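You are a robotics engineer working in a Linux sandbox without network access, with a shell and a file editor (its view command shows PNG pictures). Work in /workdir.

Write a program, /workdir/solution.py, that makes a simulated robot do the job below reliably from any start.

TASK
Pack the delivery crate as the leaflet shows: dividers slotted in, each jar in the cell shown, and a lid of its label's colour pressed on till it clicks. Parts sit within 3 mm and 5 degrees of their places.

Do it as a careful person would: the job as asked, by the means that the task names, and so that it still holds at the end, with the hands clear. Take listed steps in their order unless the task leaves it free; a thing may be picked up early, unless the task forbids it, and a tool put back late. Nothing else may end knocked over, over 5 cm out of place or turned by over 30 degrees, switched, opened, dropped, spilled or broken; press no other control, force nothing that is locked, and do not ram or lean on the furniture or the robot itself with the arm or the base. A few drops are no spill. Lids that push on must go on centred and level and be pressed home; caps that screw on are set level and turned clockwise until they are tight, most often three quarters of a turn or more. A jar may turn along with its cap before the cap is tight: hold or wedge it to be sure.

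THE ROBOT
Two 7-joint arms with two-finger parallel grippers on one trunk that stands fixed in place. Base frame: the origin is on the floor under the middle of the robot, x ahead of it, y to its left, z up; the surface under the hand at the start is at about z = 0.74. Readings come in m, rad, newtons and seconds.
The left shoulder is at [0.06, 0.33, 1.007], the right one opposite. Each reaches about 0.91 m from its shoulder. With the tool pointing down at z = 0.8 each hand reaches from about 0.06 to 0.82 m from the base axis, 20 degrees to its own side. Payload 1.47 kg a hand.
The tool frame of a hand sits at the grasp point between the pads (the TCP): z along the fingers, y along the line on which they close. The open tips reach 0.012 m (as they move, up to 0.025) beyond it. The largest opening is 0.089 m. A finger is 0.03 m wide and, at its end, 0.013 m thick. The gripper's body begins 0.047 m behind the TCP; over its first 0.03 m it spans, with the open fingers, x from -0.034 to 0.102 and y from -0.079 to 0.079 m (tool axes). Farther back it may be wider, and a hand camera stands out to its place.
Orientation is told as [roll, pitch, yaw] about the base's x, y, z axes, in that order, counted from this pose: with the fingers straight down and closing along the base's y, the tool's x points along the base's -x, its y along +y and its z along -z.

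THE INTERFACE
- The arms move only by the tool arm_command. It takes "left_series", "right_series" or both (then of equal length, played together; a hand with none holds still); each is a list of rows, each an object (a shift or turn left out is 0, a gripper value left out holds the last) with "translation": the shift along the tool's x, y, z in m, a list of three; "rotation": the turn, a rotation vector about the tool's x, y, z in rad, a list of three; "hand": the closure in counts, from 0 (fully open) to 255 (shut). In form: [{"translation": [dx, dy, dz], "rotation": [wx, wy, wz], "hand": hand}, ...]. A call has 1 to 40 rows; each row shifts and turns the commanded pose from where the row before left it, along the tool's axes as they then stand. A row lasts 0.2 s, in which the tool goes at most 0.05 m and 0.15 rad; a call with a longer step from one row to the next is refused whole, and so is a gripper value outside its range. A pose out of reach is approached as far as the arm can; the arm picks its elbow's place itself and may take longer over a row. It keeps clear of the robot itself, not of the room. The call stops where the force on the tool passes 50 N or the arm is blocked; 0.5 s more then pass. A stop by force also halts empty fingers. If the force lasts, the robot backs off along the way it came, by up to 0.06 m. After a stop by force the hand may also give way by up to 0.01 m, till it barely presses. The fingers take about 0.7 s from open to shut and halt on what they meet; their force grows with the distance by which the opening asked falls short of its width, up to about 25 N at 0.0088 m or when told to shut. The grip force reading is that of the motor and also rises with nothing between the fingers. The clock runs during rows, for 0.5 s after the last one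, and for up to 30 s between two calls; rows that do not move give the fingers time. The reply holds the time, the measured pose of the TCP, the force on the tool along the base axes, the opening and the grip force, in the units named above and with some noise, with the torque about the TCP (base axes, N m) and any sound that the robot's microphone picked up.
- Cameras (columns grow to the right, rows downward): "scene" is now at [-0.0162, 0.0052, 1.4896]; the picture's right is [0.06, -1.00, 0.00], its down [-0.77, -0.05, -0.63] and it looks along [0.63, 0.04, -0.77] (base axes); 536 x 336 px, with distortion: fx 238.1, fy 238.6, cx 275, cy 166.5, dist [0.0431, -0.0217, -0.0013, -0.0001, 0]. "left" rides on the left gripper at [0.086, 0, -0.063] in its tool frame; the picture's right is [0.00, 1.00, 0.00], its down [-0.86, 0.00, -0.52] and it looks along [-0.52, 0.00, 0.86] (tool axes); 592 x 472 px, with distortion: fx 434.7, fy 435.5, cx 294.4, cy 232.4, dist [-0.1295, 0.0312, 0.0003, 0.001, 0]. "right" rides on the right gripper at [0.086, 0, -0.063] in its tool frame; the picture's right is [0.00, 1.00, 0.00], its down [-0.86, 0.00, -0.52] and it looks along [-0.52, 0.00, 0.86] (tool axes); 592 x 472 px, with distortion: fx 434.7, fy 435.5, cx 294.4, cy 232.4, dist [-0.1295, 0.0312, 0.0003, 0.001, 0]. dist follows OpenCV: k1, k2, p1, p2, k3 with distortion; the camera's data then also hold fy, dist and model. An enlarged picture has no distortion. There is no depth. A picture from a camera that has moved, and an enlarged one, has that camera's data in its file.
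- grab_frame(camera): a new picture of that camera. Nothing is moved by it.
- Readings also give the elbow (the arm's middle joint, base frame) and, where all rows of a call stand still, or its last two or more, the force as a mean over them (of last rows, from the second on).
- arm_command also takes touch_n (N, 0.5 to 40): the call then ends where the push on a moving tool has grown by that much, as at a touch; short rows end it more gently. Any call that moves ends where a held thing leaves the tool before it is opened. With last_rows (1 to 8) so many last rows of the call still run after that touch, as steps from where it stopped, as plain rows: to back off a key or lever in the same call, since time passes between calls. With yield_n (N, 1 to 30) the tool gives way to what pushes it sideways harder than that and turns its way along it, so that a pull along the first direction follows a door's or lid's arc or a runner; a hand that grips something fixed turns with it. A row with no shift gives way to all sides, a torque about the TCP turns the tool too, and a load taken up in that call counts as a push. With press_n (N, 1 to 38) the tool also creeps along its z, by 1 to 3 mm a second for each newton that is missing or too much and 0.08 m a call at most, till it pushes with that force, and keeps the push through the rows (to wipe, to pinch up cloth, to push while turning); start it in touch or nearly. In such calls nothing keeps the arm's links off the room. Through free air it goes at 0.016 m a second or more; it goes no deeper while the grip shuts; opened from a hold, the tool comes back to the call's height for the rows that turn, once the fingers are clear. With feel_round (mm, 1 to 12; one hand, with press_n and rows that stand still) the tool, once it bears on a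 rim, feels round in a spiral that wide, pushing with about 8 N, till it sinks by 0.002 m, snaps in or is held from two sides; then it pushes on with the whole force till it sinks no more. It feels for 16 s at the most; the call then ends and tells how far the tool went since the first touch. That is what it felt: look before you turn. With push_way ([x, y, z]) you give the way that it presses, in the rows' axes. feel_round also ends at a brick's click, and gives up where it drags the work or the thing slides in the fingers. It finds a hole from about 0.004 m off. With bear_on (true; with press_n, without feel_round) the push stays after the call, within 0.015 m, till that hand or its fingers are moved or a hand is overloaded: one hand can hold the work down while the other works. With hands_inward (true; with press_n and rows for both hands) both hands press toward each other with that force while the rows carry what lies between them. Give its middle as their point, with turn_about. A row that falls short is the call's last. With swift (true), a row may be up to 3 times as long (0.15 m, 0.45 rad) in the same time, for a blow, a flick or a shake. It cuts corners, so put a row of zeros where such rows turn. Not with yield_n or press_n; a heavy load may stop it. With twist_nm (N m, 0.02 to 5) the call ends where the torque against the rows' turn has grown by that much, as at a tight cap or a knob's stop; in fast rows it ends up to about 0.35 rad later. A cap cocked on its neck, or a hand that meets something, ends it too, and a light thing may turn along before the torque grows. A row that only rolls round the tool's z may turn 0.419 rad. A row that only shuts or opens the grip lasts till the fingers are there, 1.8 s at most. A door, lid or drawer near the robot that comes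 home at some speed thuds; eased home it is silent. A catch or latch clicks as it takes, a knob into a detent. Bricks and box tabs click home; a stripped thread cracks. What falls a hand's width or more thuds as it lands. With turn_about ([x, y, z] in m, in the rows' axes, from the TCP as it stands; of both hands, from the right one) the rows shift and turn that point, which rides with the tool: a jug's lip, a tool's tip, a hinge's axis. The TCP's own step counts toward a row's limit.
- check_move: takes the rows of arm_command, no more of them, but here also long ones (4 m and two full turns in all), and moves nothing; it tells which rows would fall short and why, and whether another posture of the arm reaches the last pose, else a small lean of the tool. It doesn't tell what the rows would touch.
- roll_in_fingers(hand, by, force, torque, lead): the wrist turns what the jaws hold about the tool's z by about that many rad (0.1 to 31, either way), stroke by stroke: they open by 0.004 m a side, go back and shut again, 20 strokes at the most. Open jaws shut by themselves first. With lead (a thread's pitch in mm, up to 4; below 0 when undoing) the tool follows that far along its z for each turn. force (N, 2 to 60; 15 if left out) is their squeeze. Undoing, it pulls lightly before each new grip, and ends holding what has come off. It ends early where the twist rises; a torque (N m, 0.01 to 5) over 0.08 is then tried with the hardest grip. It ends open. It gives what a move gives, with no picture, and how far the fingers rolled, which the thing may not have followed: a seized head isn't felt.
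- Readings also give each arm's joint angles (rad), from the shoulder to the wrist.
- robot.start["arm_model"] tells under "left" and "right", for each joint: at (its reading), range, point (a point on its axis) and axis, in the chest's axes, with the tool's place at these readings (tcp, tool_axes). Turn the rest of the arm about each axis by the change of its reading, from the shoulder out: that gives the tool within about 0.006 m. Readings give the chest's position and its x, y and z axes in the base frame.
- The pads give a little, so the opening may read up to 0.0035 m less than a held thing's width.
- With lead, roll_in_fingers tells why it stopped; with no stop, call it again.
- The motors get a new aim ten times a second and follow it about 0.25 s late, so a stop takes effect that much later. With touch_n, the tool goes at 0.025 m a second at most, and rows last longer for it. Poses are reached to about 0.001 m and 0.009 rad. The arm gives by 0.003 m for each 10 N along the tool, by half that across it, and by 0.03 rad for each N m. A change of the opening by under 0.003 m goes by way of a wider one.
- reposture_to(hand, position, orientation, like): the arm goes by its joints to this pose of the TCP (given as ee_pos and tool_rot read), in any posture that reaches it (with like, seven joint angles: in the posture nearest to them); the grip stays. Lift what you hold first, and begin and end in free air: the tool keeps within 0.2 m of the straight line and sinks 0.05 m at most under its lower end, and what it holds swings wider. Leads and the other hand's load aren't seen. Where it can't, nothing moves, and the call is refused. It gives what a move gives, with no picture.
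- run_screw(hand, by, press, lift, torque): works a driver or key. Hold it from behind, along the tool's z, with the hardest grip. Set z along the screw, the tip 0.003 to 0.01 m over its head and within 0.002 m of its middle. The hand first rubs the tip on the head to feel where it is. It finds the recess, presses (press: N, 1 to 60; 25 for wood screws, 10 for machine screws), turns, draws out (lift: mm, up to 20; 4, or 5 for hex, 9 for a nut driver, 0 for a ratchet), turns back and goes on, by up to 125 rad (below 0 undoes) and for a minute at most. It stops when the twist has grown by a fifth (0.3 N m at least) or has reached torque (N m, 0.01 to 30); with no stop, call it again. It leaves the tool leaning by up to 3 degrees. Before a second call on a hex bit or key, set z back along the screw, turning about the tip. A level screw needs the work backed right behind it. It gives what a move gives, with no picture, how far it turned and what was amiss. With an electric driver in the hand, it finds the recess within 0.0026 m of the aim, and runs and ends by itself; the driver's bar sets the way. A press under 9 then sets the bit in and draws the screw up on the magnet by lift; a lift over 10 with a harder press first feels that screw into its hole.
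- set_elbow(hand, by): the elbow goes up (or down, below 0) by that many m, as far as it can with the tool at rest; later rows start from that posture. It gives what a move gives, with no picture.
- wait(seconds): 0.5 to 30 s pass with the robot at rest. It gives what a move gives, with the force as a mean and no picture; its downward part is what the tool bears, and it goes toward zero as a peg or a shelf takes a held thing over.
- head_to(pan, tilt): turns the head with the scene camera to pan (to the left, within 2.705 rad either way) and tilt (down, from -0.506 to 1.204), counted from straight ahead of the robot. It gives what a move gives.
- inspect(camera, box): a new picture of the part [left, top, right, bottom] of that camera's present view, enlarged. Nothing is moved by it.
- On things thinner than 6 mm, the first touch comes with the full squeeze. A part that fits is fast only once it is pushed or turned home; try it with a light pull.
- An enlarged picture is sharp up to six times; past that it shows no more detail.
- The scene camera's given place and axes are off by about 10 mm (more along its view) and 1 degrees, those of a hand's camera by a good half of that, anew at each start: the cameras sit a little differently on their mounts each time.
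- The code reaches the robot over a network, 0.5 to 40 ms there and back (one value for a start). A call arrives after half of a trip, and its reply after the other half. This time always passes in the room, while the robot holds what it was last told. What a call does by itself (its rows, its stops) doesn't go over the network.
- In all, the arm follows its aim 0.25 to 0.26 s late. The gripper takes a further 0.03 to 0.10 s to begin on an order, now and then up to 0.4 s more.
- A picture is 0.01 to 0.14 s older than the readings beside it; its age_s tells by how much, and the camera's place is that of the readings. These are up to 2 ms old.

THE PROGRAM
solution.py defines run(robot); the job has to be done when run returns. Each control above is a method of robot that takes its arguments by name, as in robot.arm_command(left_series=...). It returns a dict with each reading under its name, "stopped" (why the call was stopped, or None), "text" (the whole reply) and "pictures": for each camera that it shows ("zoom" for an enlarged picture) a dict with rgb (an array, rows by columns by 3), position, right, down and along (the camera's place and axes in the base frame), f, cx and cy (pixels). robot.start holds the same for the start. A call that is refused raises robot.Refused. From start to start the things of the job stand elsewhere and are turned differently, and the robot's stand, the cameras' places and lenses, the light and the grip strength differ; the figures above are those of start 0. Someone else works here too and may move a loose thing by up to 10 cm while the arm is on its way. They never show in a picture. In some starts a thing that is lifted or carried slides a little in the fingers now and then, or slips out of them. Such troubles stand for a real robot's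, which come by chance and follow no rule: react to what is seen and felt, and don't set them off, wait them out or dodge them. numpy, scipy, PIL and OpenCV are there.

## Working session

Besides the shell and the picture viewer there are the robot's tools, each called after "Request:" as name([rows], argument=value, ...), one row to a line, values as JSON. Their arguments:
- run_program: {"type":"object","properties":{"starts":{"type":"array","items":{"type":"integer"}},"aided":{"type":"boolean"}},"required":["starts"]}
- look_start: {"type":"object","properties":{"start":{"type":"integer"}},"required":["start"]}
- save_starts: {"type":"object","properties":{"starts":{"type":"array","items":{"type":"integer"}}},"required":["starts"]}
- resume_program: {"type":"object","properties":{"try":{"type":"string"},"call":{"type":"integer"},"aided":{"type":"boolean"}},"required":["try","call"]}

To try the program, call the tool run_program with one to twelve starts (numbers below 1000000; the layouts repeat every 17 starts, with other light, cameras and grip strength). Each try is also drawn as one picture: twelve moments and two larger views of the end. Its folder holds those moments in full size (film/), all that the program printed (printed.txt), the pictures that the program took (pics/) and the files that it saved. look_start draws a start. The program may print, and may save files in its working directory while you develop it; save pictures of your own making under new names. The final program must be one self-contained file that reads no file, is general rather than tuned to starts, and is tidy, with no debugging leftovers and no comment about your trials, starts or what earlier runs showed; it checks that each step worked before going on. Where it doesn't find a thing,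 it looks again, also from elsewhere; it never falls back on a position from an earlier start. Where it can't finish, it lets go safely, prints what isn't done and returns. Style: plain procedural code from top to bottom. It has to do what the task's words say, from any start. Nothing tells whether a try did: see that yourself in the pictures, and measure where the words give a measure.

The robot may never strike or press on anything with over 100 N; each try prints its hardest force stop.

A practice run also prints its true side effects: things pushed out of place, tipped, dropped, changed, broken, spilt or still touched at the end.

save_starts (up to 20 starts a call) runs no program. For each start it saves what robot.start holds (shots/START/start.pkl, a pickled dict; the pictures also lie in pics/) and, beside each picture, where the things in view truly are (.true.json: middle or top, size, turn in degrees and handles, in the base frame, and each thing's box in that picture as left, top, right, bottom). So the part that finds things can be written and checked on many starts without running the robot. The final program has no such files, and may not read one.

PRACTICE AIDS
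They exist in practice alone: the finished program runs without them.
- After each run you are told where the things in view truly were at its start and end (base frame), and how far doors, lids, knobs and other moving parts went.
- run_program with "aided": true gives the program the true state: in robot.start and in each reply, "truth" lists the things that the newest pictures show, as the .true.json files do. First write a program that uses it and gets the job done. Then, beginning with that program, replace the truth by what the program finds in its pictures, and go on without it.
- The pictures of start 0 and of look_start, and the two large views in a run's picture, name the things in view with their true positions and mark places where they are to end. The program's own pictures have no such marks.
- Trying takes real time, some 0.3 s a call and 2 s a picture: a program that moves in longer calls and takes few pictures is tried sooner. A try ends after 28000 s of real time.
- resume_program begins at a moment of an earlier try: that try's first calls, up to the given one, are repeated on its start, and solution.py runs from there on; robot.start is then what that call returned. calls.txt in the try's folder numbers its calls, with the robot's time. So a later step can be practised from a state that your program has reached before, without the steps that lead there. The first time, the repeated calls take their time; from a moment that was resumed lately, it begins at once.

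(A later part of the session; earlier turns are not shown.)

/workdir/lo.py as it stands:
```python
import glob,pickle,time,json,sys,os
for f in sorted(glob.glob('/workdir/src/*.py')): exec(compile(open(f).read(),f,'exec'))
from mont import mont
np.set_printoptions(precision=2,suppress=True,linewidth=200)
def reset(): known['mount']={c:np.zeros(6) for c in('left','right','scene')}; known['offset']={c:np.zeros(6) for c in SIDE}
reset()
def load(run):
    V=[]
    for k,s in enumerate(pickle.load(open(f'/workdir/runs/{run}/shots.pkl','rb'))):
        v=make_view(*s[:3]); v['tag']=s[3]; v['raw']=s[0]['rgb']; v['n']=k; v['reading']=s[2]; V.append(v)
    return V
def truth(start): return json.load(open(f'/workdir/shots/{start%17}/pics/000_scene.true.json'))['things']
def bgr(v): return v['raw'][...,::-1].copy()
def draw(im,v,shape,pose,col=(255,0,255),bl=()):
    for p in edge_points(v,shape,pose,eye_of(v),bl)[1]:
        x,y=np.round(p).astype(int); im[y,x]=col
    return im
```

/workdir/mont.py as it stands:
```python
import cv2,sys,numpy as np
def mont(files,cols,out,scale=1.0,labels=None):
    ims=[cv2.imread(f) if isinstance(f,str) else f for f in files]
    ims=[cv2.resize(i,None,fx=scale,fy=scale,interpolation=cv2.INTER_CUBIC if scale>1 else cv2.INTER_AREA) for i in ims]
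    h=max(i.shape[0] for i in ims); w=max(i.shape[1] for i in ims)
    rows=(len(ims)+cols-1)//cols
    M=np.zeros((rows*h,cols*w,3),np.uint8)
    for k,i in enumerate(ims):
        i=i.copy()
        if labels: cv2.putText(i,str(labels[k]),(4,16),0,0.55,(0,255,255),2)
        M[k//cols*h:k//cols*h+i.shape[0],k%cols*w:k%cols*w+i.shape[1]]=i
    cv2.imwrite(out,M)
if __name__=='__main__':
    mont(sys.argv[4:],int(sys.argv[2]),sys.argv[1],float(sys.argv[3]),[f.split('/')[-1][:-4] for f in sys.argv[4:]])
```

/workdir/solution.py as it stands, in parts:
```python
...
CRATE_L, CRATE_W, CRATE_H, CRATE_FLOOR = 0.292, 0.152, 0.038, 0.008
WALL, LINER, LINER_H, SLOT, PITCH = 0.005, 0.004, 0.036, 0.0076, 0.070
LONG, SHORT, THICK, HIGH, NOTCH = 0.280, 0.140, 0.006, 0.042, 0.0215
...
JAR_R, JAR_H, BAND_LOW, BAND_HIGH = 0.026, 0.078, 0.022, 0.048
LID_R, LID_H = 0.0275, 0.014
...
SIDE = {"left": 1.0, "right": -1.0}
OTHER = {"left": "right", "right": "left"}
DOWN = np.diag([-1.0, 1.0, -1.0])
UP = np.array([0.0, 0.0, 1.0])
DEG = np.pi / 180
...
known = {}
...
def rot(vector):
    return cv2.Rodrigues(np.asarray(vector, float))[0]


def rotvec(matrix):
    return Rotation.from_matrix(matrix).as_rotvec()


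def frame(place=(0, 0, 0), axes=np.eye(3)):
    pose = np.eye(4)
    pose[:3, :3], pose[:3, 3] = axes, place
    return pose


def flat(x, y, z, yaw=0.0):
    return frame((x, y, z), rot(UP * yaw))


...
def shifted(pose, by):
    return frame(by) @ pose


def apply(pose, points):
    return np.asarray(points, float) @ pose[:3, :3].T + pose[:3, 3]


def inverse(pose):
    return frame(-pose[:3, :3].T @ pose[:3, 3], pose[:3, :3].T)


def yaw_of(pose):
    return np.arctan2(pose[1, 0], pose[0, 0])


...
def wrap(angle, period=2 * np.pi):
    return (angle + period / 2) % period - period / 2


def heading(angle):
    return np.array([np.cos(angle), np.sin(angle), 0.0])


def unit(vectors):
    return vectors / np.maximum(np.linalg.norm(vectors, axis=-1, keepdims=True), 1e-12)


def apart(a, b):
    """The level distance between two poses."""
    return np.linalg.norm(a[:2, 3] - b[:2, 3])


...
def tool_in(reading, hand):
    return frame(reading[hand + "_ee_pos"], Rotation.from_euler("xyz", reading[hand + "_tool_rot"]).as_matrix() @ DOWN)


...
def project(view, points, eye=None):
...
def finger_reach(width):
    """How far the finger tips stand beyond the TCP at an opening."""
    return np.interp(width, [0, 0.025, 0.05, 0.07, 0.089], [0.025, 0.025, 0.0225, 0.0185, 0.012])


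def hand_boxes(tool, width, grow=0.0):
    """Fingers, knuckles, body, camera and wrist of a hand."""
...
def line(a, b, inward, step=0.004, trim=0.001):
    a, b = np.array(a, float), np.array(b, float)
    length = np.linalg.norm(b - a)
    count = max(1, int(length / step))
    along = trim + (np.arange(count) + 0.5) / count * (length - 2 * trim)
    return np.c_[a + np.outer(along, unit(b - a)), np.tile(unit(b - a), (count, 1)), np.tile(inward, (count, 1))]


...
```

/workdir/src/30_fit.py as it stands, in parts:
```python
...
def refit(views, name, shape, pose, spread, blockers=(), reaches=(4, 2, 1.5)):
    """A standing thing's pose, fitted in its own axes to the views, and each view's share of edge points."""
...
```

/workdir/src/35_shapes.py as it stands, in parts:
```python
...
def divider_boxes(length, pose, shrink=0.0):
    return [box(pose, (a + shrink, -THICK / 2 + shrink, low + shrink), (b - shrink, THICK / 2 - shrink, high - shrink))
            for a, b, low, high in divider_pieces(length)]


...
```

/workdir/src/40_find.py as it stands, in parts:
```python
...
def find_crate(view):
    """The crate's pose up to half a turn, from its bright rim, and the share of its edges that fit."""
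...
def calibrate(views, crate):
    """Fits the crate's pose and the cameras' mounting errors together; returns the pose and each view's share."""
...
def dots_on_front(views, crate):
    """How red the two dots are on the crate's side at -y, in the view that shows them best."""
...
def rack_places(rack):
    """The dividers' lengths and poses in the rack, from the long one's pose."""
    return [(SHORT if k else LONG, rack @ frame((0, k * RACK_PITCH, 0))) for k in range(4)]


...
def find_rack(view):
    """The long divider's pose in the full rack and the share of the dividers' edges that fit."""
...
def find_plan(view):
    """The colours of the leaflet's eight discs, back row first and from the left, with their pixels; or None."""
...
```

View /workdir/tmp/a.png

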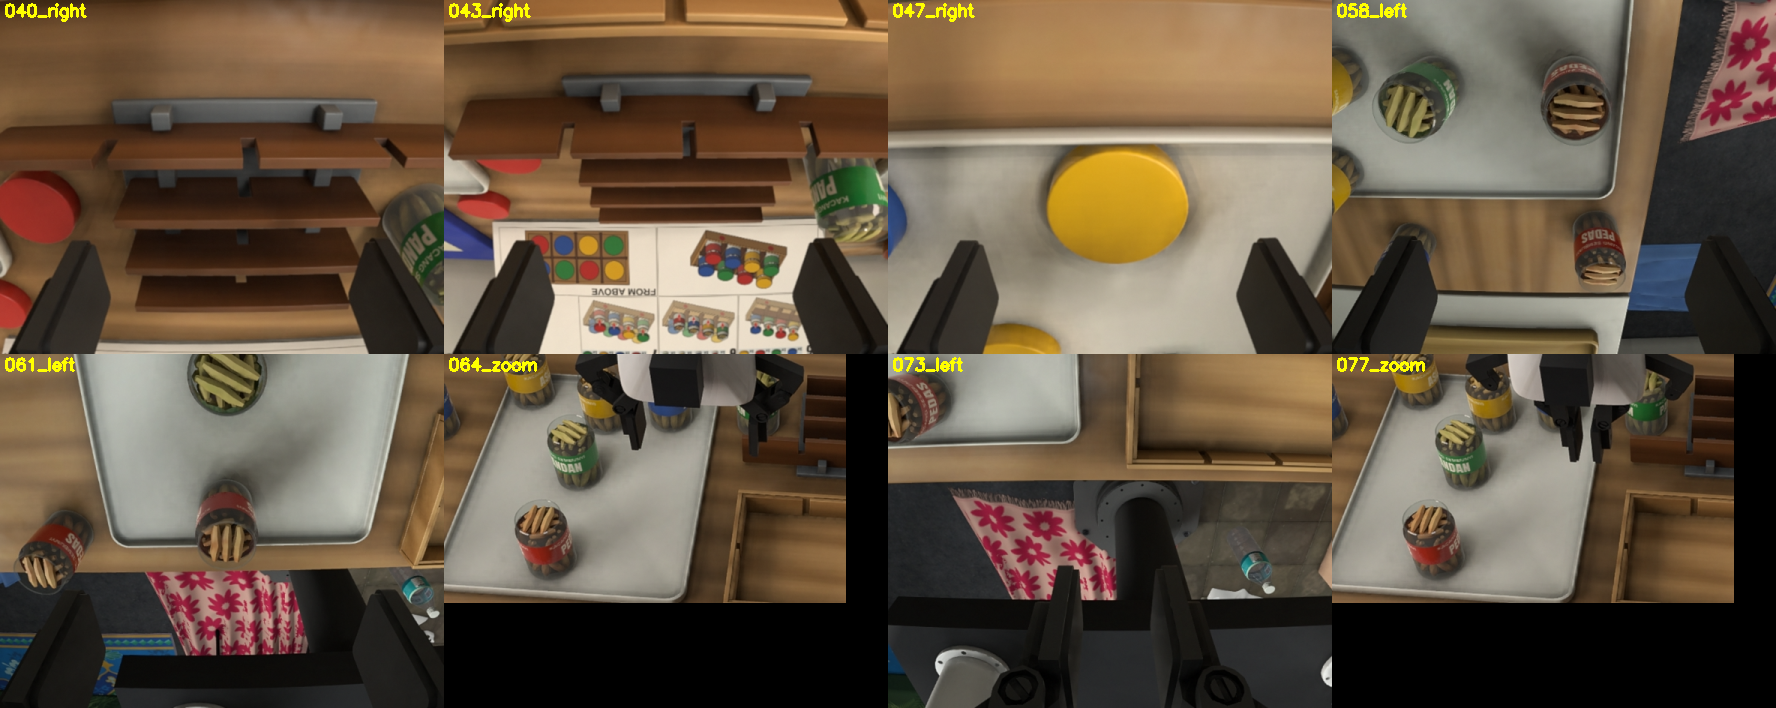

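```bash
cd /workdir && cat > src/45_plan.py <<'E'
# ---------------------------------------------------------------- choosing poses for the hands

def rim_points(length, width, z, y=0.0):
    corners = [(-length / 2, y - width / 2, z), (length / 2, y - width / 2, z), (length / 2, y + width / 2, z),
               (-length / 2, y + width / 2, z)]
    return np.vstack([line(a, b, UP, 0.005, 0)[:, :3] for a, b in zip(corners, corners[1:] + corners)])


def ring_points(radius, heights):
    return np.vstack([arc(radius, z, 0, 2 * np.pi, 0, 0, 33)[:, :3] for z in heights] + [heights[0] * UP])


# For each kind of thing: points on it that the hands must keep clear of and, if it is handled, its shape in
# pictures, its width in the fingers, their opening round it and the height of their tips above its foot.
KINDS = {
    "long": {"points": rim_points(LONG, THICK, HIGH), "shape": DIVIDER_SHAPE[LONG], "width": THICK, "open": 0.022, "tips": 0.016},
    "short": {"points": rim_points(SHORT, THICK, HIGH), "shape": DIVIDER_SHAPE[SHORT], "width": THICK, "open": 0.022, "tips": 0.018},
    "jar": {"points": ring_points(JAR_R, (JAR_H, 0.06, 0.04)), "shape": band_shape, "width": 2 * JAR_R, "open": 0.064, "tips": 0.048},
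    "lid": {"points": ring_points(LID_R, (LID_H,)), "shape": lid_shape, "width": 2 * LID_R, "open": 0.066, "tips": 0.002},
    "crate": {"points": np.vstack([rim_points(CRATE_L - inset, CRATE_W - inset, CRATE_H) for inset in (0, 2 * (WALL + LINER))])},
}


def obstacles(near, skip):
    points = np.vstack([apply(thing["pose"], KINDS[thing["kind"]]["points"]) for thing in known["things"] if thing is not skip])
    return points[np.linalg.norm(points[:, :2] - near[:2, 3], axis=1) < 0.25]


def clearance(tool, width, points):
    """How far a hand stays from the nearest of the points; below zero if one lies in it."""
    least = 1.0
    for pose, half in hand_boxes(tool, width):
        beyond = np.abs(apply(inverse(pose), points)) - half
        least = np.min(np.linalg.norm(beyond.clip(0), axis=1) + beyond.max(1).clip(None, 0), initial=least)
    return least


def tool_at(place, yaw, lean=0.0):
    """A tool pose. Its camera lies opposite to the yaw's heading; a lean tips the fingers towards the camera."""
    return frame(place, rot(UP * yaw) @ DOWN @ rot((0, lean, 0)))


def tip_and_yaw(hand, tool):
    """A tool's turn, split into the tipping of its axis and the yaw that the wrist has wound up."""
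    axis = np.cross(-UP, tool[:3, 2])
    tip = unit(axis) * np.arctan2(np.linalg.norm(axis), -tool[2, 2])
    middle = SIDE[hand] * 160 * DEG
    return tip, middle + wrap(yaw_of(rot(-tip) @ tool[:3, :3] @ DOWN) - middle)


def stretch(hand, tool):
    """How far the arm's wrist is from its shoulder with the tool at a pose."""
    way = apply(tool, (0, 0, -0.247)) - (0.06, SIDE[hand] * 0.33, 1.007)
    along = way @ tool[:3, 2]
    return np.hypot(along, np.sqrt(way @ way - along ** 2) - 0.076)


def in_reach(hand, tool):
    """Whether the arm reaches a pose and the pose above it, well within the wrist's range."""
    return (abs(SIDE[hand] * tip_and_yaw(hand, tool)[1] - 160 * DEG) < 135 * DEG
            and all(stretch(hand, shifted(tool, UP * rise)) < 0.638 for rise in (0, 0.11)))


def grasps(thing):
    """Tool poses that would grip a standing thing."""
    kind, pose = KINDS[thing["kind"]], thing["pose"]
    turns = np.arange(0, 360, 7.5 if thing["kind"] in ROUND else 180) * DEG
    for lean, turn in itertools.product(np.arange(0, 56, 5) * DEG, turns):
        tool = tool_at((0, 0, 0), turn, lean)
        aside = 0.033 if thing["kind"] == "short" else -min(0.008, 0.025 * np.sin(lean))
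        tips = aside * heading(turn) + (kind["tips"] + 0.015 * np.sin(lean)) * UP
        yield lean, pose @ shifted(tool, tips - finger_reach(kind["width"]) * tool[:3, 2])


def best_tool(options, thing, width):
    """Of (cost, hand, tool) options, the one in reach that is cheap and well clear of all else, with its clearance."""
    points, best = obstacles(options[0][2], thing), (-np.inf, None, None, -1.0)
    for cost, hand, tool in sorted(options, key=lambda option: option[0]):
        if 0.008 - cost > best[0] and in_reach(hand, tool):
            room = clearance(tool, width, points)
            best = max(best, (min(room, 0.008) - cost, hand, tool, room), key=lambda option: option[0])
    return best[1:]


E
cat > src/50_motion.py <<'E'
# ---------------------------------------------------------------- moving

def tool_of(hand):
    return tool_in(known["reading"], hand)


def rows_along(hand, poses, step=0.04):
    """The rows that lead from pose to pose in straight lines."""
    rows = []
    for a, b in zip(poses, poses[1:]):
        (tip_a, yaw_a), (tip_b, yaw_b) = tip_and_yaw(hand, a), tip_and_yaw(hand, b)
        turn = np.hypot(np.linalg.norm(tip_b - tip_a), yaw_b - yaw_a)
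        count = int(max(np.linalg.norm(b[:3, 3] - a[:3, 3]) / step, turn / 0.135)) + 1
        last = a
        for share in np.arange(1, count + 1) / count:
            now = frame(a[:3, 3] + share * (b[:3, 3] - a[:3, 3]),
                        rot(tip_a + share * (tip_b - tip_a)) @ rot(UP * (yaw_a + share * (yaw_b - yaw_a))) @ DOWN)
            change = inverse(last) @ now
            rows.append({"translation": change[:3, 3].tolist(), "rotation": rotvec(change[:3, :3]).tolist()})
            last = now
    return rows


def rows_by(hand, shift, step):
    """The rows of a straight shift, given in the base's axes."""
    count = int(np.linalg.norm(shift) / step) + 1
    return [{"translation": (np.asarray(shift) @ tool_of(hand)[:3, :3] / count).tolist()} for _ in range(count)]


def rest(count):
    return [{} for _ in range(count)]


def play(robot, hand, rows, **options):
    """Plays rows and returns why they stopped, or None."""
    for first in range(0, len(rows), 40):
        known["reading"] = robot.arm_command(**{hand + "_series": rows[first:first + 40]}, **options)
        if known["reading"]["stopped"]:
            return known["reading"]["stopped"]
    return None


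def move(robot, hand, *poses, step=0.04, **options):
    return play(robot, hand, rows_along(hand, (tool_of(hand),) + poses, step) + rest(2), **options)


def settle(robot, hand, goal):
    """Brings the tool as near to a pose as the arm's smallest steps allow."""
    for _ in range(6):
        miss = inverse(tool_of(hand)) @ goal
        shift, turn = miss[:3, 3], rotvec(miss[:3, :3])
        shift, turn = shift * (np.abs(shift) > 0.0006), turn * (np.abs(turn) > 0.005)
        if not (shift.any() or turn.any()):
            return
        play(robot, hand, [{"translation": shift.tolist(), "rotation": turn.tolist()}] + rest(1))


def set_opening(robot, hand, width):
    counts = np.interp(width, [0, 0.012, 0.026, 0.047, 0.068, 0.089], [255, 220, 180, 120, 60, 0])
    play(robot, hand, [{"hand": int(counts)}] + rest(2))
    return known["reading"][hand + "_width"]


def look(robot, camera, window=None):
    if window is None:
        picture = robot.grab_frame(camera=camera)["pictures"][camera]
    else:
        picture = robot.inspect(camera=camera, box=[int(side) for side in window])["pictures"]["zoom"]
    return make_view(picture, camera, known["reading"])


def zoom(robot, low, high):
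    """The scene camera's enlarged picture of a box in the room."""
    pixels = project(known["scene"], np.array(list(itertools.product(*zip(low, high)))))
    return look(robot, "scene", np.r_[np.maximum(pixels.min(0), 0), np.minimum(pixels.max(0), known["scene"]["rgb"].shape[1::-1])])


def park_pose(hand):
    return tool_at((0.30, SIDE[hand] * 0.52, 1.05), SIDE[hand] * 90 * DEG)


def viewpoint(hand, target, yaw, lean, distance):
    """A tool pose whose camera has the target in the part of its picture that the fingers leave free."""
    tool = tool_at((0, 0, 0), SIDE[hand] * yaw * DEG, lean * DEG)
    return shifted(tool, target - apply(tool, CAMERA_AT + distance * np.array([-np.sin(24 * DEG), 0, np.cos(24 * DEG)])))


E
cat > dev.py <<'E'
import pickle, time, base64
SHOTS = []
LOG = open('log.txt', 'w')
NC = [0]
def log(*a):
    print('%6.1f #%d' % (known['reading']['clock'], NC[0]), *a, file=LOG, flush=True)
np.set_printoptions(precision=2, suppress=True, linewidth=200)
_mv = make_view
def make_view(picture, camera, reading):
    v = _mv(picture, camera, reading)
    v['n'] = len(SHOTS)
    SHOTS.append((picture, camera, {k: x for k, x in reading.items() if k not in ('pictures', 'text')}, known.get('tag'), snap()))
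    return v
def snap():
    return pickle.dumps({k: x for k, x in known.items() if k not in ('reading', 'scene', 'robot')})
def checkpoint(name):
    open('state_%s_%d.pkl' % (name, NC[0]), 'wb').write(snap())
def dump():
    pickle.dump(SHOTS, open('shots.pkl', 'wb'))
def six(p):
    return np.r_[p[:3, 3] * 1e3, rotvec(p[:3, :3]) / DEG]
def diff(a, b):
    return np.r_[(a[:3, 3] - b[:3, 3]) * 1e3, rotvec(a[:3, :3] @ b[:3, :3].T) / DEG]
TEXT = open('text.txt', 'w')
class Spy:
    def __init__(s, r): s.r = r; s.start = r.start; s.Refused = r.Refused
    def __getattr__(s, n):
        def f(**k):
            NC[0] += 1
            o = getattr(s.r, n)(**k)
            print('#%d' % NC[0], n, {a: (len(b) if 'series' in a else b) for a, b in k.items()}, '\n', o['text'] if n not in ('grab_frame', 'inspect') else '', file=TEXT, flush=True)
            return o
        return f
def st(h):
    r = known['reading']
    return 'stop=%s F=%s T=%s w=%.1f g=%.0f %s' % (r['stopped'], r.get(h + '_mean force', r[h + '_contact_force']), r[h + '_torque'], r[h + '_width'] * 1e3, r[h + '_grip_force'], {k: x for k, x in r.items() if 'sound' in k or 'felt' in k or 'heard' in k} or '')
E
cat > main.py <<'E'
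def begin(robot):
    known.update(reading=robot.start, mount={c:np.zeros(6) for c in ('left','right','scene')}, offset={c:np.zeros(6) for c in SIDE})
    for c in ('left','right','scene'): known['scene']=make_view(robot.start['pictures'][c],c,robot.start)
def survey(robot):
    for h in SIDE: move(robot,h,park_pose(h))
    known['tag']='zc'; zc=zoom(robot,(0.35,-0.26,0.74),(0.80,0.26,0.78))
    known['tag']='zf'; zf=zoom(robot,(0.82,-0.28,0.74),(0.98,0.28,0.98))
    known['plan']=find_plan(zf)[0]
    crate,q=find_crate(zc); views=[zc]
    known['tag']='cal'
    for h in SIDE:
        for yaw,lean,d,ax,ay in((90,0,0.33,0,0.03),(180,0,0.28,0.045,-0.03),(180,0,0.28,-0.045,0.03),(270,0,0.33,0,0),(200,30,0.27,0,0)):
            move(robot,h,viewpoint(h,crate[:3,3]+(ax,SIDE[h]*ay,CRATE_H),yaw,lean,d)); play(robot,h,rest(2))
            views.append(look(robot,h))
        move(robot,h,park_pose(h))
    crate,q=calibrate(views,crate); log('cal',six(crate),np.array(q),known['plan'])
    if dots_on_front(views,crate@flat(0,0,0,np.pi))>dots_on_front(views,crate): crate=crate@flat(0,0,0,np.pi)
    rack,q=find_rack(zc); log('rack',six(rack),q)
    known['things']=[{'kind':'crate','pose':crate}]+[{'kind':'long' if l==LONG else 'short','pose':p} for l,p in rack_places(rack)]
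def run(robot):
    robot=Spy(robot)
    try:
        begin(robot); survey(robot); checkpoint('survey')
        crate=known['things'][0]
        for k,d in enumerate(known['things'][1:5]):
            K=KINDS[d['kind']]; L=LONG if k==0 else SHORT
            h,g,room=best_tool([(0.01*lean+0.002*stretch(h,t)+0.0005*abs(SIDE[h]*tip_and_yaw(h,t)[1]-1.5),h,t) for lean,t in grasps(d) for h in SIDE],d,K['open'])
            if stretch(OTHER[h],tool_of(OTHER[h]))>0 and apart(tool_of(OTHER[h]),park_pose(OTHER[h]))>0.02: move(robot,OTHER[h],park_pose(OTHER[h]))
            log('div',k,h,six(g),room,stretch(h,g))
            rel=inverse(d['pose'])@g
            set_opening(robot,h,0.089)
            move(robot,h,shifted(g,UP*0.15)); move(robot,h,shifted(g,UP*0.10))
            known['tag']='hover'; v=look(robot,h)
            others=[b for t in known['things'][1:5] if t is not d for b in divider_boxes(LONG if t['kind']=='long' else SHORT,t['pose'])]
            p,q=refit([v],'any',K['shape'],d['pose'],[0.002,0.002,0.0003,0.003,0.001,0.01],others); log(' refit',diff(p,d['pose']),q)
            d['pose']=p; g=p@rel
            set_opening(robot,h,K['open'])
            move(robot,h,shifted(g,UP*0.035)); settle(robot,h,shifted(g,UP*0.035)); log(' above',diff(tool_of(h),g))
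            play(robot,h,rows_by(h,-UP*0.035,0.004)+rest(1),touch_n=4); log(' down',diff(tool_of(h),g),st(h))
            set_opening(robot,h,0); log(' shut',diff(tool_of(h),g),st(h))
            hold=inverse(tool_of(h))@d['pose']; hold[1,3]=0
            e=np.sign(hold[1,1])*np.array([0,1.,0]); hold[:3,:3]=rot(np.cross(hold[:3,1],e))@hold[:3,:3]
            known['hold']=hold
            play(robot,h,rows_by(h,UP*0.02,0.004)+rows_by(h,UP*0.06,0.02)+rest(2)); log(' lifted',st(h))
            known['tag']='held'; look(robot,h); c=(tool_of(h)@hold)[:3,3]; zoom(robot,c-(0.02,0.16,0.01),c+(0.02,0.16,0.06))
            slot=crate['pose']@(flat(0,0,CRATE_FLOOR) if k==0 else flat((k-2)*PITCH,0,CRATE_FLOOR,np.pi/2))
            h,t,room=best_tool([(0.0001*abs(tip_and_yaw(h,t)[1]-tip_and_yaw(h,g)[1]),h,t) for t in (slot@flat(0,0,0,a)@inverse(hold) for a in(0,np.pi))],d,0.016)
            log(' to',six(t),room)
            up=0.036 if k==0 else 0.048
            move(robot,h,shifted(t,UP*0.08),shifted(t,UP*up)); log(' arrived',diff(tool_of(h),t)); settle(robot,h,shifted(t,UP*up)); log(' settled',diff(tool_of(h),t),st(h))
            known['tag']='over'; look(robot,h); c=crate['pose'][:3,3]; zoom(robot,c-(0.09,0.16,0),c+(0.09,0.16,0.09))
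            s=play(robot,h,rows_by(h,-UP*(up-0.02),0.001)+rest(1),touch_n=3); log(' entry',diff(tool_of(h),t),st(h))
            if not s:
                s=play(robot,h,rows_by(h,-UP*0.016,0.003)+rows_by(h,-UP*0.008,0.001)+rest(1),touch_n=5); log(' floor',diff(tool_of(h),t),st(h))
            for n in range(3):
                if tool_of(h)[2,3]-t[2,3]<0.002: break
                play(robot,h,rest(3),press_n=10,feel_round=3,push_way=list(-UP@tool_of(h)[:3,:3])); log(' feel',diff(tool_of(h),t),st(h))
            known['tag']='seated'; look(robot,h); zoom(robot,c-(0.09,0.16,0),c+(0.09,0.16,0.09))
            set_opening(robot,h,0.016); log(' open',diff(tool_of(h),t),st(h))
            play(robot,h,rows_by(h,UP*0.03,0.006)+rows_by(h,UP*0.10,0.03)+rest(2)); d['pose']=slot
            known['tag']='after'; look(robot,h)
        move(robot,h,park_pose(h)); zoom(robot,c-(0.09,0.16,0),c+(0.09,0.16,0.09)); checkpoint('div')
    finally: dump()
E
cat src/*.py dev.py main.py > solution.py && python3 -c "exec(open('solution.py').read())" && rm -f log.txt text.txt
```

```text
(no output)
```

Request:
run_program(starts=[0,5])

```text
start 0: the program ran to its end; ended at 333 s after 147 calls; force stops 0; side effects: none; picture: runs/007_start0/film.png
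truly, at the start (base frame, m): delivery crate middle [0.499, -0.06, 0.759], turned -90.0 degrees; long divider middle [0.646, -0.05, 0.767], turned -90.0 degrees; short divider middle [0.682, -0.05, 0.767], turned -90.0 degrees; short divider middle [0.718, -0.05, 0.767], turned -90.0 degrees; short divider middle [0.754, -0.05, 0.767], turned -90.0 degrees; yellow label jar middle [0.735, 0.366, 0.783], turned 79.0 degrees; red label jar middle [0.486, 0.28, 0.783], turned 96.0 degrees; green label jar middle [0.714, 0.077, 0.779], turned -83.0 degrees; blue label jar middle [0.674, 0.47, 0.779], turned -47.0 degrees; green label jar middle [0.61, 0.278, 0.783], turned 160.0 degrees; yellow label jar middle [0.7, 0.265, 0.783], turned -65.0 degrees; blue label jar middle [0.71, 0.186, 0.783], turned -95.0 degrees; red label jar middle [0.455, 0.449, 0.779], turned 95.0 degrees; yellow jar lid middle [0.471, -0.337, 0.751], turned -179.0 degrees; red jar lid middle [0.702, -0.188, 0.747], turned 75.0 degrees; green jar lid middle [0.626, -0.301, 0.751], turned -6.0 degrees
truly, at the end (base frame, m): delivery crate middle [0.497, -0.054, 0.759], turned -93.0 degrees; long divider middle [0.497, -0.055, 0.769], turned -93.0 degrees; short divider middle [0.683, -0.048, 0.767], turned -90.0 degrees; short divider middle [0.501, -0.054, 0.791], turned -176.0 degrees; short divider middle [0.502, -0.124, 0.791], turned -178.0 degrees; yellow label jar middle [0.735, 0.366, 0.783], turned 79.0 degrees; red label jar middle [0.486, 0.28, 0.783], turned 96.0 degrees; green label jar middle [0.714, 0.077, 0.779], turned -83.0 degrees; blue label jar middle [0.674, 0.47, 0.779], turned -47.0 degrees; green label jar middle [0.61, 0.278, 0.783], turned 160.0 degrees;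 yellow label jar middle [0.7, 0.265, 0.783], turned -65.0 degrees; blue label jar middle [0.71, 0.186, 0.783], turned -95.0 degrees; red label jar middle [0.455, 0.449, 0.779], turned 95.0 degrees; yellow jar lid middle [0.471, -0.337, 0.751], turned -179.0 degrees; red jar lid middle [0.702, -0.188, 0.747], turned 75.0 degrees; green jar lid middle [0.626, -0.301, 0.751], turned -6.0 degrees

start 5: the program ran to its end; ended at 339 s after 144 calls; force stops 0; side effects: none; picture: runs/007_start5/film.png
truly, at the start (base frame, m): delivery crate middle [0.467, 0.04, 0.759], turned -88.0 degrees; long divider middle [0.587, 0.051, 0.767], turned -87.0 degrees; short divider middle [0.623, 0.053, 0.767], turned -87.0 degrees; short divider middle [0.659, 0.055, 0.767], turned -87.0 degrees; short divider middle [0.695, 0.057, 0.767], turned -87.0 degrees; yellow label jar middle [0.82, 0.325, 0.779], turned -124.0 degrees; red label jar middle [0.521, 0.364, 0.783], turned -99.0 degrees; green label jar middle [0.77, 0.139, 0.779], turned 91.0 degrees; blue label jar middle [0.643, 0.347, 0.783], turned 88.0 degrees; green label jar middle [0.457, 0.462, 0.783], turned -66.0 degrees; yellow label jar middle [0.593, 0.451, 0.783], turned -176.0 degrees; blue label jar middle [0.55, 0.26, 0.783], turned 74.0 degrees; red label jar middle [0.685, 0.564, 0.779], turned -26.0 degrees; yellow jar lid middle [0.429, -0.191, 0.751], turned -67.0 degrees; red jar lid middle [0.759, -0.116, 0.747], turned -30.0 degrees; green jar lid middle [0.494, -0.453, 0.747], turned -137.0 degrees
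truly, at the end (base frame, m): delivery crate middle [0.481, 0.056, 0.759], turned -89.0 degrees; long divider middle [0.481, 0.057, 0.769], turned -89.0 degrees; short divider middle [0.48, 0.126, 0.769], turned 1.0 degrees; short divider middle [0.481, 0.056, 0.769], turned 1.0 degrees; short divider middle [0.483, -0.012, 0.79], turned 3.0 degrees; yellow label jar middle [0.82, 0.325, 0.779], turned -124.0 degrees; red label jar middle [0.521, 0.364, 0.783], turned -99.0 degrees; green label jar middle [0.77, 0.139, 0.779], turned 91.0 degrees; blue label jar middle [0.643, 0.347, 0.783], turned 88.0 degrees; green label jar middle [0.457, 0.462, 0.783], turned -66.0 degrees; yellow label jar middle [0.593, 0.451, 0.783], turned -176.0 degrees; blue label jar middle [0.55, 0.26, 0.783], turned 74.0 degrees; red label jar middle [0.685, 0.564, 0.779], turned -26.0 degrees; yellow jar lid middle [0.429, -0.191, 0.751], turned -67.0 degrees; red jar lid middle [0.759, -0.116, 0.747], turned -30.0 degrees; green jar lid middle [0.494, -0.453, 0.747], turned -137.0 degrees
```

```bash
cd /workdir && cut -c1-230 runs/007_start0/log.txt; grep -A2 "feel_round" runs/007_start0/text.txt | cut -c1-700 | head -12
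```

```text
  58.0 #36 cal [499.15 -59.84 739.29   0.     0.   -89.93] [0.97 0.98 0.98 0.98 0.93 0.99 0.93 0.98 0.97 0.94 0.91] ['yellow', 'red', 'green', 'blue', 'green', 'yellow', 'blue', 'red']
  58.0 #36 rack [646.28 -50.41 745.5   -0.09  -0.03 -89.99] 0.9734177215189873
  58.0 #36 div 0 right [646.31 -50.36 786.5  127.25 127.27  -0.13] 0.008999999999999958 0.5745111329798783
  79.2 #40  refit [ 0.25 -0.24  0.03 -0.   -0.04  0.28] [np.float64(0.9742120343839542)]
  84.1 #44  above [-0.11 -0.51 35.59 -0.16  0.11 -0.1 ]
  86.6 #45  down [ 0.09 -1.11  0.19 -0.16  0.11 -0.1 ] stop=None F=[0.3, -0.1, 0.8] T=[-0.03, 0.0, 0.01] w=22.8 g=0 
  88.1 #46  shut [ 0.09 -1.01  0.19 -0.16  0.11 -0.15] stop=None F=[0.31, 0.08, -0.08] T=[0.0, 0.0, -0.01] w=5.7 g=24 
  91.0 #47  lifted stop=None F=[0.1, 0.02, -0.18] T=[0.01, 0.0, -0.02] w=5.7 g=25 
  91.0 #49  to [499.15 -60.85 788.48 127.12 127.28  -0.18] 0.036178819881514265
  93.2 #50  arrived [-0.42 -0.43 35.22 -0.07  0.11  0.11]
  95.9 #53  settled [ 0.48  0.57 35.72 -0.01  0.17 -0.06] stop=None F=[-0.8, -0.4, -1.3] T=[-0.02, 0.03, -0.09] w=5.7 g=24 
  99.9 #56  entry [ 0.35 -0.02 19.64  0.25  0.1   0.07] stop=None F=[0.2, -0.2, 1.9] T=[0.21, -0.02, -0.05] w=5.7 g=24 
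 100.8 #57  floor [ 0.25  0.08 19.44  0.25  0.1   0.07] stop=stopped in row 2 (right hand): the force on the tool changed by as much as was asked; the commanded pose now lies on the row's line, as far along as the tool got F=[-0.6
 118.0 #58  feel [-1.15  0.78 18.14  0.2  -0.13 -0.85] stop=None F=[-0.6, -0.47, 7.54] T=[-0.1, 0.14, 0.25] w=6.5 g=24 
 127.5 #59  feel [-7.55  2.48 17.14 -0.14  0.1  -2.85] stop=None F=[-0.27, -0.3, 7.71] T=[-0.12, 0.12, 0.09] w=6.2 g=25 
 144.2 #60  feel [-8.65  1.28 15.74  0.23 -0.94 -2.91] stop=None F=[0.37, -1.24, 7.58] T=[0.09, -0.18, -0.28] w=6.6 g=24 
 145.9 #63  open [-8.57  1.08 15.71  0.22 -0.93 -3.03] stop=None F=[0.13, -0.15, 0.25] T=[-0.02, 0.0, -0.02] w=16.2 g=0 
 148.8 #65 div 1 right [682.32 -83.35 788.51 127.25 127.27  -0.13] 0.008999999999999736 0.5943995554677072
 153.8 #69  refit [ 0.05  0.13 -0.01  0.   -0.1   0.22] [np.float64(0.9567901234567902)]
 159.8 #74  above [-0.43  0.3  35.41  0.27  0.05  0.  ]
 162.3 #75  down [-0.33  0.6  -0.89  0.16  0.05  0.  ] stop=None F=[0.0, 0.0, 0.3] T=[-0.01, -0.01, -0.03] w=22.8 g=0 
 163.6 #76  shut [-0.33  0.6  -0.89  0.16  0.05  0.  ] stop=None F=[-0.04, -0.09, -0.18] T=[-0.01, -0.01, -0.01] w=6.0 g=24 
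 166.9 #77  lifted stop=stopped in row 12 (right hand): the held thing left the tool; the commanded pose is now the measured one F=[-0.1, -0.11, -0.18] T=[0.0, -0.04, 0.0] w=0.0 g=20 
 166.9 #79  to [ 466.66   10.12  789.4  -180.     -0.11   -0.25] 0.01440063230961526
 170.5 #80  arrived [ 0.36 -1.49 46.28  0.09 -0.14  0.15]
 173.2 #83  settled [ 0.16  0.11 47.98  0.09 -0.14  0.27] stop=None F=[-0.1, -0.3, -0.7] T=[0.0, 0.01, 0.01] w=0.0 g=20 
 179.7 #86  entry [-0.29  0.05 19.29  0.1  -0.13  0.13] stop=None F=[-0.5, -0.4, -0.6] T=[0.0, -0.03, -0.02] w=0.0 g=20 
 183.4 #87  floor [-0.09 -0.05 -4.41  0.1  -0.13  0.13] stop=None F=[0.0, -0.3, -0.6] T=[0.0, -0.01, -0.02] w=0.0 g=21 
 184.8 #90  open [-0.03  0.07 -4.43  0.11 -0.12  0.14] stop=None F=[-0.02, -0.04, 0.04] T=[0.01, -0.02, -0.04] w=15.7 g=0 
 187.7 #92 div 2 right [ 718.32  -85.52  789.7  -124.73 -124.75   -5.32] 0.008999999999999958 0.619939107845964
 193.8 #96  refit [ 0.47 -0.28 -0.01 -0.   -0.16 -0.02] [np.float64(0.9289940828402367)]
 197.8 #99  above [ 0.57 -0.16 35.18  0.15  0.1  -0.08]
 200.3 #100  down [ 0.17 -1.66  0.88  0.15  0.21 -0.07] stop=None F=[0.6, 0.2, 0.4] T=[-0.01, -0.02, 0.0] w=22.7 g=0 
 201.8 #101  shut [ 0.07 -1.56  0.88  0.15  0.21 -0.07] stop=None F=[0.02, 0.03, 0.09] T=[0.0, 0.03, -0.03] w=5.9 g=24 
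 204.7 #102  lifted stop=None F=[0.14, -0.13, -0.1] T=[0.0, 0.03, 0.0] w=5.9 g=24 
 204.7 #104  to [ 462.41  -59.89  792.37 -179.81   -0.11   -8.09] 0.01649141544892309
 208.2 #105  arrived [ 0.57 -3.26 48.59 -0.15  0.17  0.17]
 210.9 #108  settled [ 0.07 -0.06 48.19 -0.15  0.17  0.17] stop=None F=[0.6, 0.7, -0.8] T=[-0.02, 0.04, 0.02] w=5.9 g=25 
 215.7 #111  entry [-0.29  1.2  29.17 -0.14 -0.34  0.15] stop=stopped in row 21 (right hand): the force on the tool changed by as much as was asked; the commanded pose now lies on the row's line, as far along as the tool got F=[-0
 219.2 #112  feel [-1.39  2.2  15.97 -0.25 -4.23 -0.09] stop=stopped in row 3 (right hand): it sank and bears again, or is held from two sides; the commanded pose is now the measured one F=[-1.34, -0.38, 4.44] T=[0.01, -0.02, -0.0
 236.1 #113  feel [-2.39  2.6  14.57 -0.22 -4.86 -0.79] stop=None F=[-1.01, -0.94, 7.69] T=[-0.11, -0.27, -0.07] w=5.9 g=24 
 252.8 #114  feel [-2.19  3.4  12.77  0.26 -4.91  3.84] stop=None F=[-1.02, -1.23, 7.84] T=[-0.11, -0.2, -0.17] w=5.9 g=24 
 254.5 #117  open [-2.4   3.27 12.97  0.13 -5.05  3.83] stop=None F=[-0.11, -0.11, 0.13] T=[-0.01, -0.01, -0.01] w=15.7 g=0 
 257.4 #119 div 3 right [ 754.32  -95.83  792.63 -110.43 -110.43  -29.47] 0.10676912895467602 0.627577669995185
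 263.6 #123  refit [ 0.27 -0.22  0.02  0.    0.02  0.2 ] [np.float64(0.8669527896995708)]
 268.3 #127  above [ 0.2   0.34 34.56  0.1   0.29  0.01]
 270.8 #128  down [ 0.6  -0.86 -0.54  0.1   0.29  0.01] stop=None F=[0.7, 0.4, -0.1] T=[0.02, -0.04, 0.02] w=22.7 g=0 
 272.3 #129  shut [ 0.7  -0.76 -0.34  0.1   0.29  0.01] stop=None F=[-0.09, 0.15, 0.02] T=[-0.02, 0.0, -0.03] w=5.7 g=24 
 275.2 #130  lifted stop=None F=[0.02, 0.0, -0.3] T=[0.0, -0.01, -0.01] w=5.7 g=24 
 275.2 #132  to [ 452.97 -129.9   794.1  -173.81   -0.11  -46.73] 0.011372018129933617
 279.0 #133  arrived [ 1.7   1.35 47.52 -0.27  0.08 -0.03]
 279.9 #134  settled [ 0.3  -0.45 47.92 -0.27  0.08 -0.03] stop=None F=[0.2, -0.4, -0.5] T=[-0.05, 0.03, 0.03] w=5.7 g=25 
 281.7 #137  entry [-0.9  -0.3  45.26 -0.26  0.03  0.03] stop=stopped in row 6 (right hand): the force on the tool changed by as much as was asked; the commanded pose now lies on the row's line, as far along as the tool got F=[-0.
 290.4 #138  feel [-1.    3.6  16.96 -0.02 -9.03 -0.12] stop=stopped in row 3 (right hand): it sank and bears again, or is held from two sides; the commanded pose is now the measured one F=[-0.58, -0.35, 5.79] T=[-0.01, -0.01, 0.0
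 307.5 #139  feel [-0.8   3.   15.76  0.62 -9.58  4.85] stop=None F=[-1.13, -0.39, 7.7] T=[0.0, -0.26, -0.02] w=5.7 g=24 
 324.2 #140  feel [-1.5   3.3  14.66  0.3  -9.42  1.56] stop=None F=[-1.03, -0.27, 7.81] T=[-0.07, -0.26, -0.01] w=5.7 g=25 
 326.1 #143  open [-1.51  3.47 14.77  0.3  -9.41  1.56] stop=None F=[0.13, 0.19, 0.15] T=[-0.04, -0.01, -0.01] w=16.1 g=0 
#58 arm_command {'right_series': 3, 'press_n': 10, 'feel_round': 3, 'push_way': [np.float64(-0.001580018891373528), np.float64(0.0017626262470295708), np.float64(0.9999971983405835)]} 
 clock: 118.0
left_ee_pos: [0.2945, 0.5207, 1.053]
--
#59 arm_command {'right_series': 3, 'press_n': 10, 'feel_round': 3, 'push_way': [np.float64(-0.0005838710622724153), np.float64(-0.002244057136313731), np.float64(0.9999973116474624)]} 
 clock: 127.5
left_ee_pos: [0.2944, 0.5205, 1.0532]
--
#60 arm_command {'right_series': 3, 'press_n': 10, 'feel_round': 3, 'push_way': [np.float64(0.005407307169427329), np.float64(0.0017414984537068273), np.float64(0.9999838639759702)]} 
 clock: 144.2
left_ee_pos: [0.2946, 0.5205, 1.0531]
--
```

```bash
cd /workdir && cut -c1-150 runs/007_start5/log.txt | grep -v -E "above|down|shut|arrived|open"; sed -n '/^#77 /,/^#78/p' runs/007_start0/text.txt | cut -c1-400 | grep -v "^left"; sed -n '/^#59 /,/^#60/p' runs/007_start0/text.txt | cut -c1-400 | grep -v -E "^left|^right_|^chest|^head"; python3 - <<'E'
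from lo import *
V=load('007_start0')
W=[v for v in V if v['tag'] in('hover','held','over','seated','after')]
mont([bgr(v) for v in W[:8]],4,'tmp/a.png',0.8,[str(v['n'])+v['tag'] for v in W[:8]])
E
```

```text
  57.6 #36 cal [466.76  41.3  738.82   0.     0.   -88.05] [0.98 0.96 0.97 0.99 0.93 0.96 0.94 0.96 0.97 0.93 0.98] ['yellow', 'red', 'green', 'blue',
  57.6 #36 rack [586.38  51.2  745.56  -0.03  -0.02 -86.68] 0.9765625
  57.6 #36 div 0 left [ 586.39   51.23  786.56  130.89 -123.52    0.02] 0.008999999999999847 0.5202937764637535
  78.9 #40  refit [ 0.67 -0.33 -0.13  0.   -0.09 -0.14] [np.float64(0.7413793103448276)]
  93.4 #50  lifted stop=None F=[-0.03, -0.01, -0.34] T=[-0.01, 0.01, 0.02] w=6.5 g=28 
  93.4 #52  to [ 466.76   41.23  788.23  129.31 -124.99    0.25] 0.03631197404447881
  96.5 #54  settled [ 0.59  0.11 36.35  0.18 -0.27 -0.03] stop=None F=[-0.1, 0.0, -0.8] T=[0.0, 0.01, -0.01] w=6.5 g=27 
 100.1 #57  entry [ 0.27  0.29 24.44  0.32 -0.27 -0.04] stop=stopped in row 15 (left hand): the force on the tool changed by as much as was asked; the
 113.8 #58  feel [ 1.27  8.69 -0.46  0.42  0.08 -0.79] stop=None F=[-1.23, -0.78, 6.29] T=[0.0, 0.19, -0.02] w=6.5 g=28 
 118.5 #63 div 1 left [ 620.42   86.25  788.53  130.89 -123.52    0.02] 0.008999999999999847 0.5358669625683911
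 123.3 #67  refit [ 0.64 -0.74 -0.02  0.01 -0.1   0.19] [np.float64(0.9192546583850931)]
 134.3 #73  lifted stop=None F=[-0.04, 0.0, -0.1] T=[-0.02, -0.01, 0.02] w=6.0 g=27 
 134.3 #75  to [432.38 110.17 790.19 179.97   3.06  -0.16] 0.014018363823973215
 143.4 #82  settled [ 0.08  0.1  47.61 -0.16  0.14  0.18] stop=None F=[0.1, 0.0, 0.2] T=[-0.01, 0.04, -0.03] w=6.0 g=27 
 148.2 #85  entry [ 0.88 -0.02 29.16 -0.17  0.08  0.19] stop=stopped in row 21 (left hand): the force on the tool changed by as much as was asked; the
 165.3 #86  feel [ 0.08 -2.82 27.96 -0.49 -0.46  0.82] stop=None F=[1.01, -0.05, 7.64] T=[-0.05, 0.03, 0.07] w=6.0 g=26 
 182.1 #87  feel [ 1.68  3.18 26.76 -0.11  0.02  0.19] stop=None F=[-0.04, -0.01, 7.88] T=[0.14, -0.01, 0.03] w=6.0 g=27 
 198.8 #88  feel [-1.42  3.48 20.96 -2.1   2.53  3.22] stop=None F=[0.0, 0.33, 7.57] T=[-0.12, 0.13, -0.1] w=6.0 g=27 
 203.5 #93 div 2 left [ 656.36   88.34  788.53  130.89 -123.52    0.02] 0.008999999999999847 0.5681586911617752
 209.9 #97  refit [ 0.58 -0.34 -0.   -0.    0.02  0.08] [np.float64(0.7987421383647799)]
 219.8 #102  lifted stop=None F=[0.08, 0.35, 0.01] T=[0.01, 0.01, 0.0] w=5.9 g=27 
 219.8 #104  to [433.95  40.18 790.18 179.97   3.06  -0.06] 0.014832942843821376
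 223.4 #105  settled [-0.51 -0.04 47.62  0.04  0.23 -0.2 ] stop=None F=[0.25, -0.11, -0.96] T=[0.03, 0.0, 0.02] w=5.9 g=27 
 226.0 #108  entry [-1.03  0.54 39.64  0.18 -0.23 -0.19] stop=stopped in row 10 (left hand): the force on the tool changed by as much as was asked; th
 238.8 #109  feel [-1.13  4.74  9.54  0.75 -0.03  0.72] stop=stopped in row 3 (left hand): it sank and bears again, or is held from two sides; the com
 248.8 #110  feel [ 1.17 12.64  8.84  0.46 -0.22 -0.42] stop=None F=[-1.21, 0.47, 7.75] T=[-0.04, 0.05, 0.01] w=5.9 g=27 
 265.5 #111  feel [ 0.87 17.04  7.34  0.52 -0.34 -1.28] stop=None F=[-1.11, -0.05, 7.64] T=[0.02, -0.02, 0.13] w=5.9 g=28 
 270.2 #116 div 3 left [ 692.3    90.42  788.52  130.89 -123.52    0.02] 0.09035744263335654 0.600825162511608
 276.6 #120  refit [ 0.24 -0.32 -0.    0.   -0.01  0.05] [np.float64(0.83125)]
 288.5 #127  lifted stop=None F=[0.04, 0.07, -0.12] T=[0.06, 0.01, 0.0] w=6.1 g=27 
 288.5 #129  to [ 435.95  -29.79  789.66 -179.97   -3.06   -0.2 ] 0.015202424885922064
 293.0 #131  settled [ 0.54 -0.18 47.64 -0.03 -0.07  0.22] stop=None F=[0.6, -0.6, 0.7] T=[0.03, 0.02, 0.0] w=6.1 g=27 
 298.1 #134  entry [-0.01 -0.43 28.6  -0.02 -0.06  0.22] stop=stopped in row 23 (left hand): the force on the tool changed by as much as was asked; th
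 308.1 #135  feel [ 8.29  4.47 28.2  -0.02 -0.    1.71] stop=None F=[-1.17, 0.46, 7.7] T=[0.11, 0.04, 0.04] w=6.1 g=28 
 319.2 #136  feel [13.49 12.07 27.4  -0.09  0.22  1.13] stop=None F=[-1.43, -0.4, 7.83] T=[0.04, 0.04, 0.04] w=6.1 g=28 
 330.4 #137  feel [12.89 16.57 15.6  -0.64 -4.5   0.69] stop=stopped in row 3 (left hand): it sank and bears again, or is held from two sides; the com
#77 arm_command {'right_series': 12} 
 clock: 166.9
right_ee_pos: [0.682, -0.0819, 0.8678]
right_tool_rot: [0.0, 0.002, -1.565]
right_contact_force: [0.1, 0.1, -0.3]
right_mean force: [-0.1, -0.11, -0.18]
right_torque: [0.0, -0.04, 0.0]
right_width: 0.0
right_grip_force: 20.5
right_joint angles: [2.934, -1.182, -1.876, 1.093, -1.084, 1.496, -0.77]
right_elbow: [0.3407, -0.3368, 1.1032]
right joints allow a turn about the tool's z of: [3.84, -2.269]
chest position: [-0.0, -0.0, 1.007]
chest axes: [[1.0, 0.0, 0.0], [0.0, 1.0, 0.0], [0.0, 0.0, 1.0]]
head pan, tilt: [0.061, 0.883]
stopped in row 12 (right hand): the held thing left the tool; the commanded pose is now the measured one
#78 grab_frame {'camera': 'right'} 
#59 arm_command {'right_series': 3, 'press_n': 10, 'feel_round': 3, 'push_way': [np.float64(-0.0005838710622724153), np.float64(-0.002244057136313731), np.float64(0.9999973116474624)]} 
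 clock: 127.5
right joints allow a turn about the tool's z of: [3.665, -2.793]
the right tool went since the first touch: [-0.0065, 0.0016, -0.001]
#60 arm_command {'right_series': 3, 'press_n': 10, 'feel_round': 3, 'push_way': [np.float64(0.005407307169427329), np.float64(0.0017414984537068273), np.float64(0.9999838639759702)]} 
```

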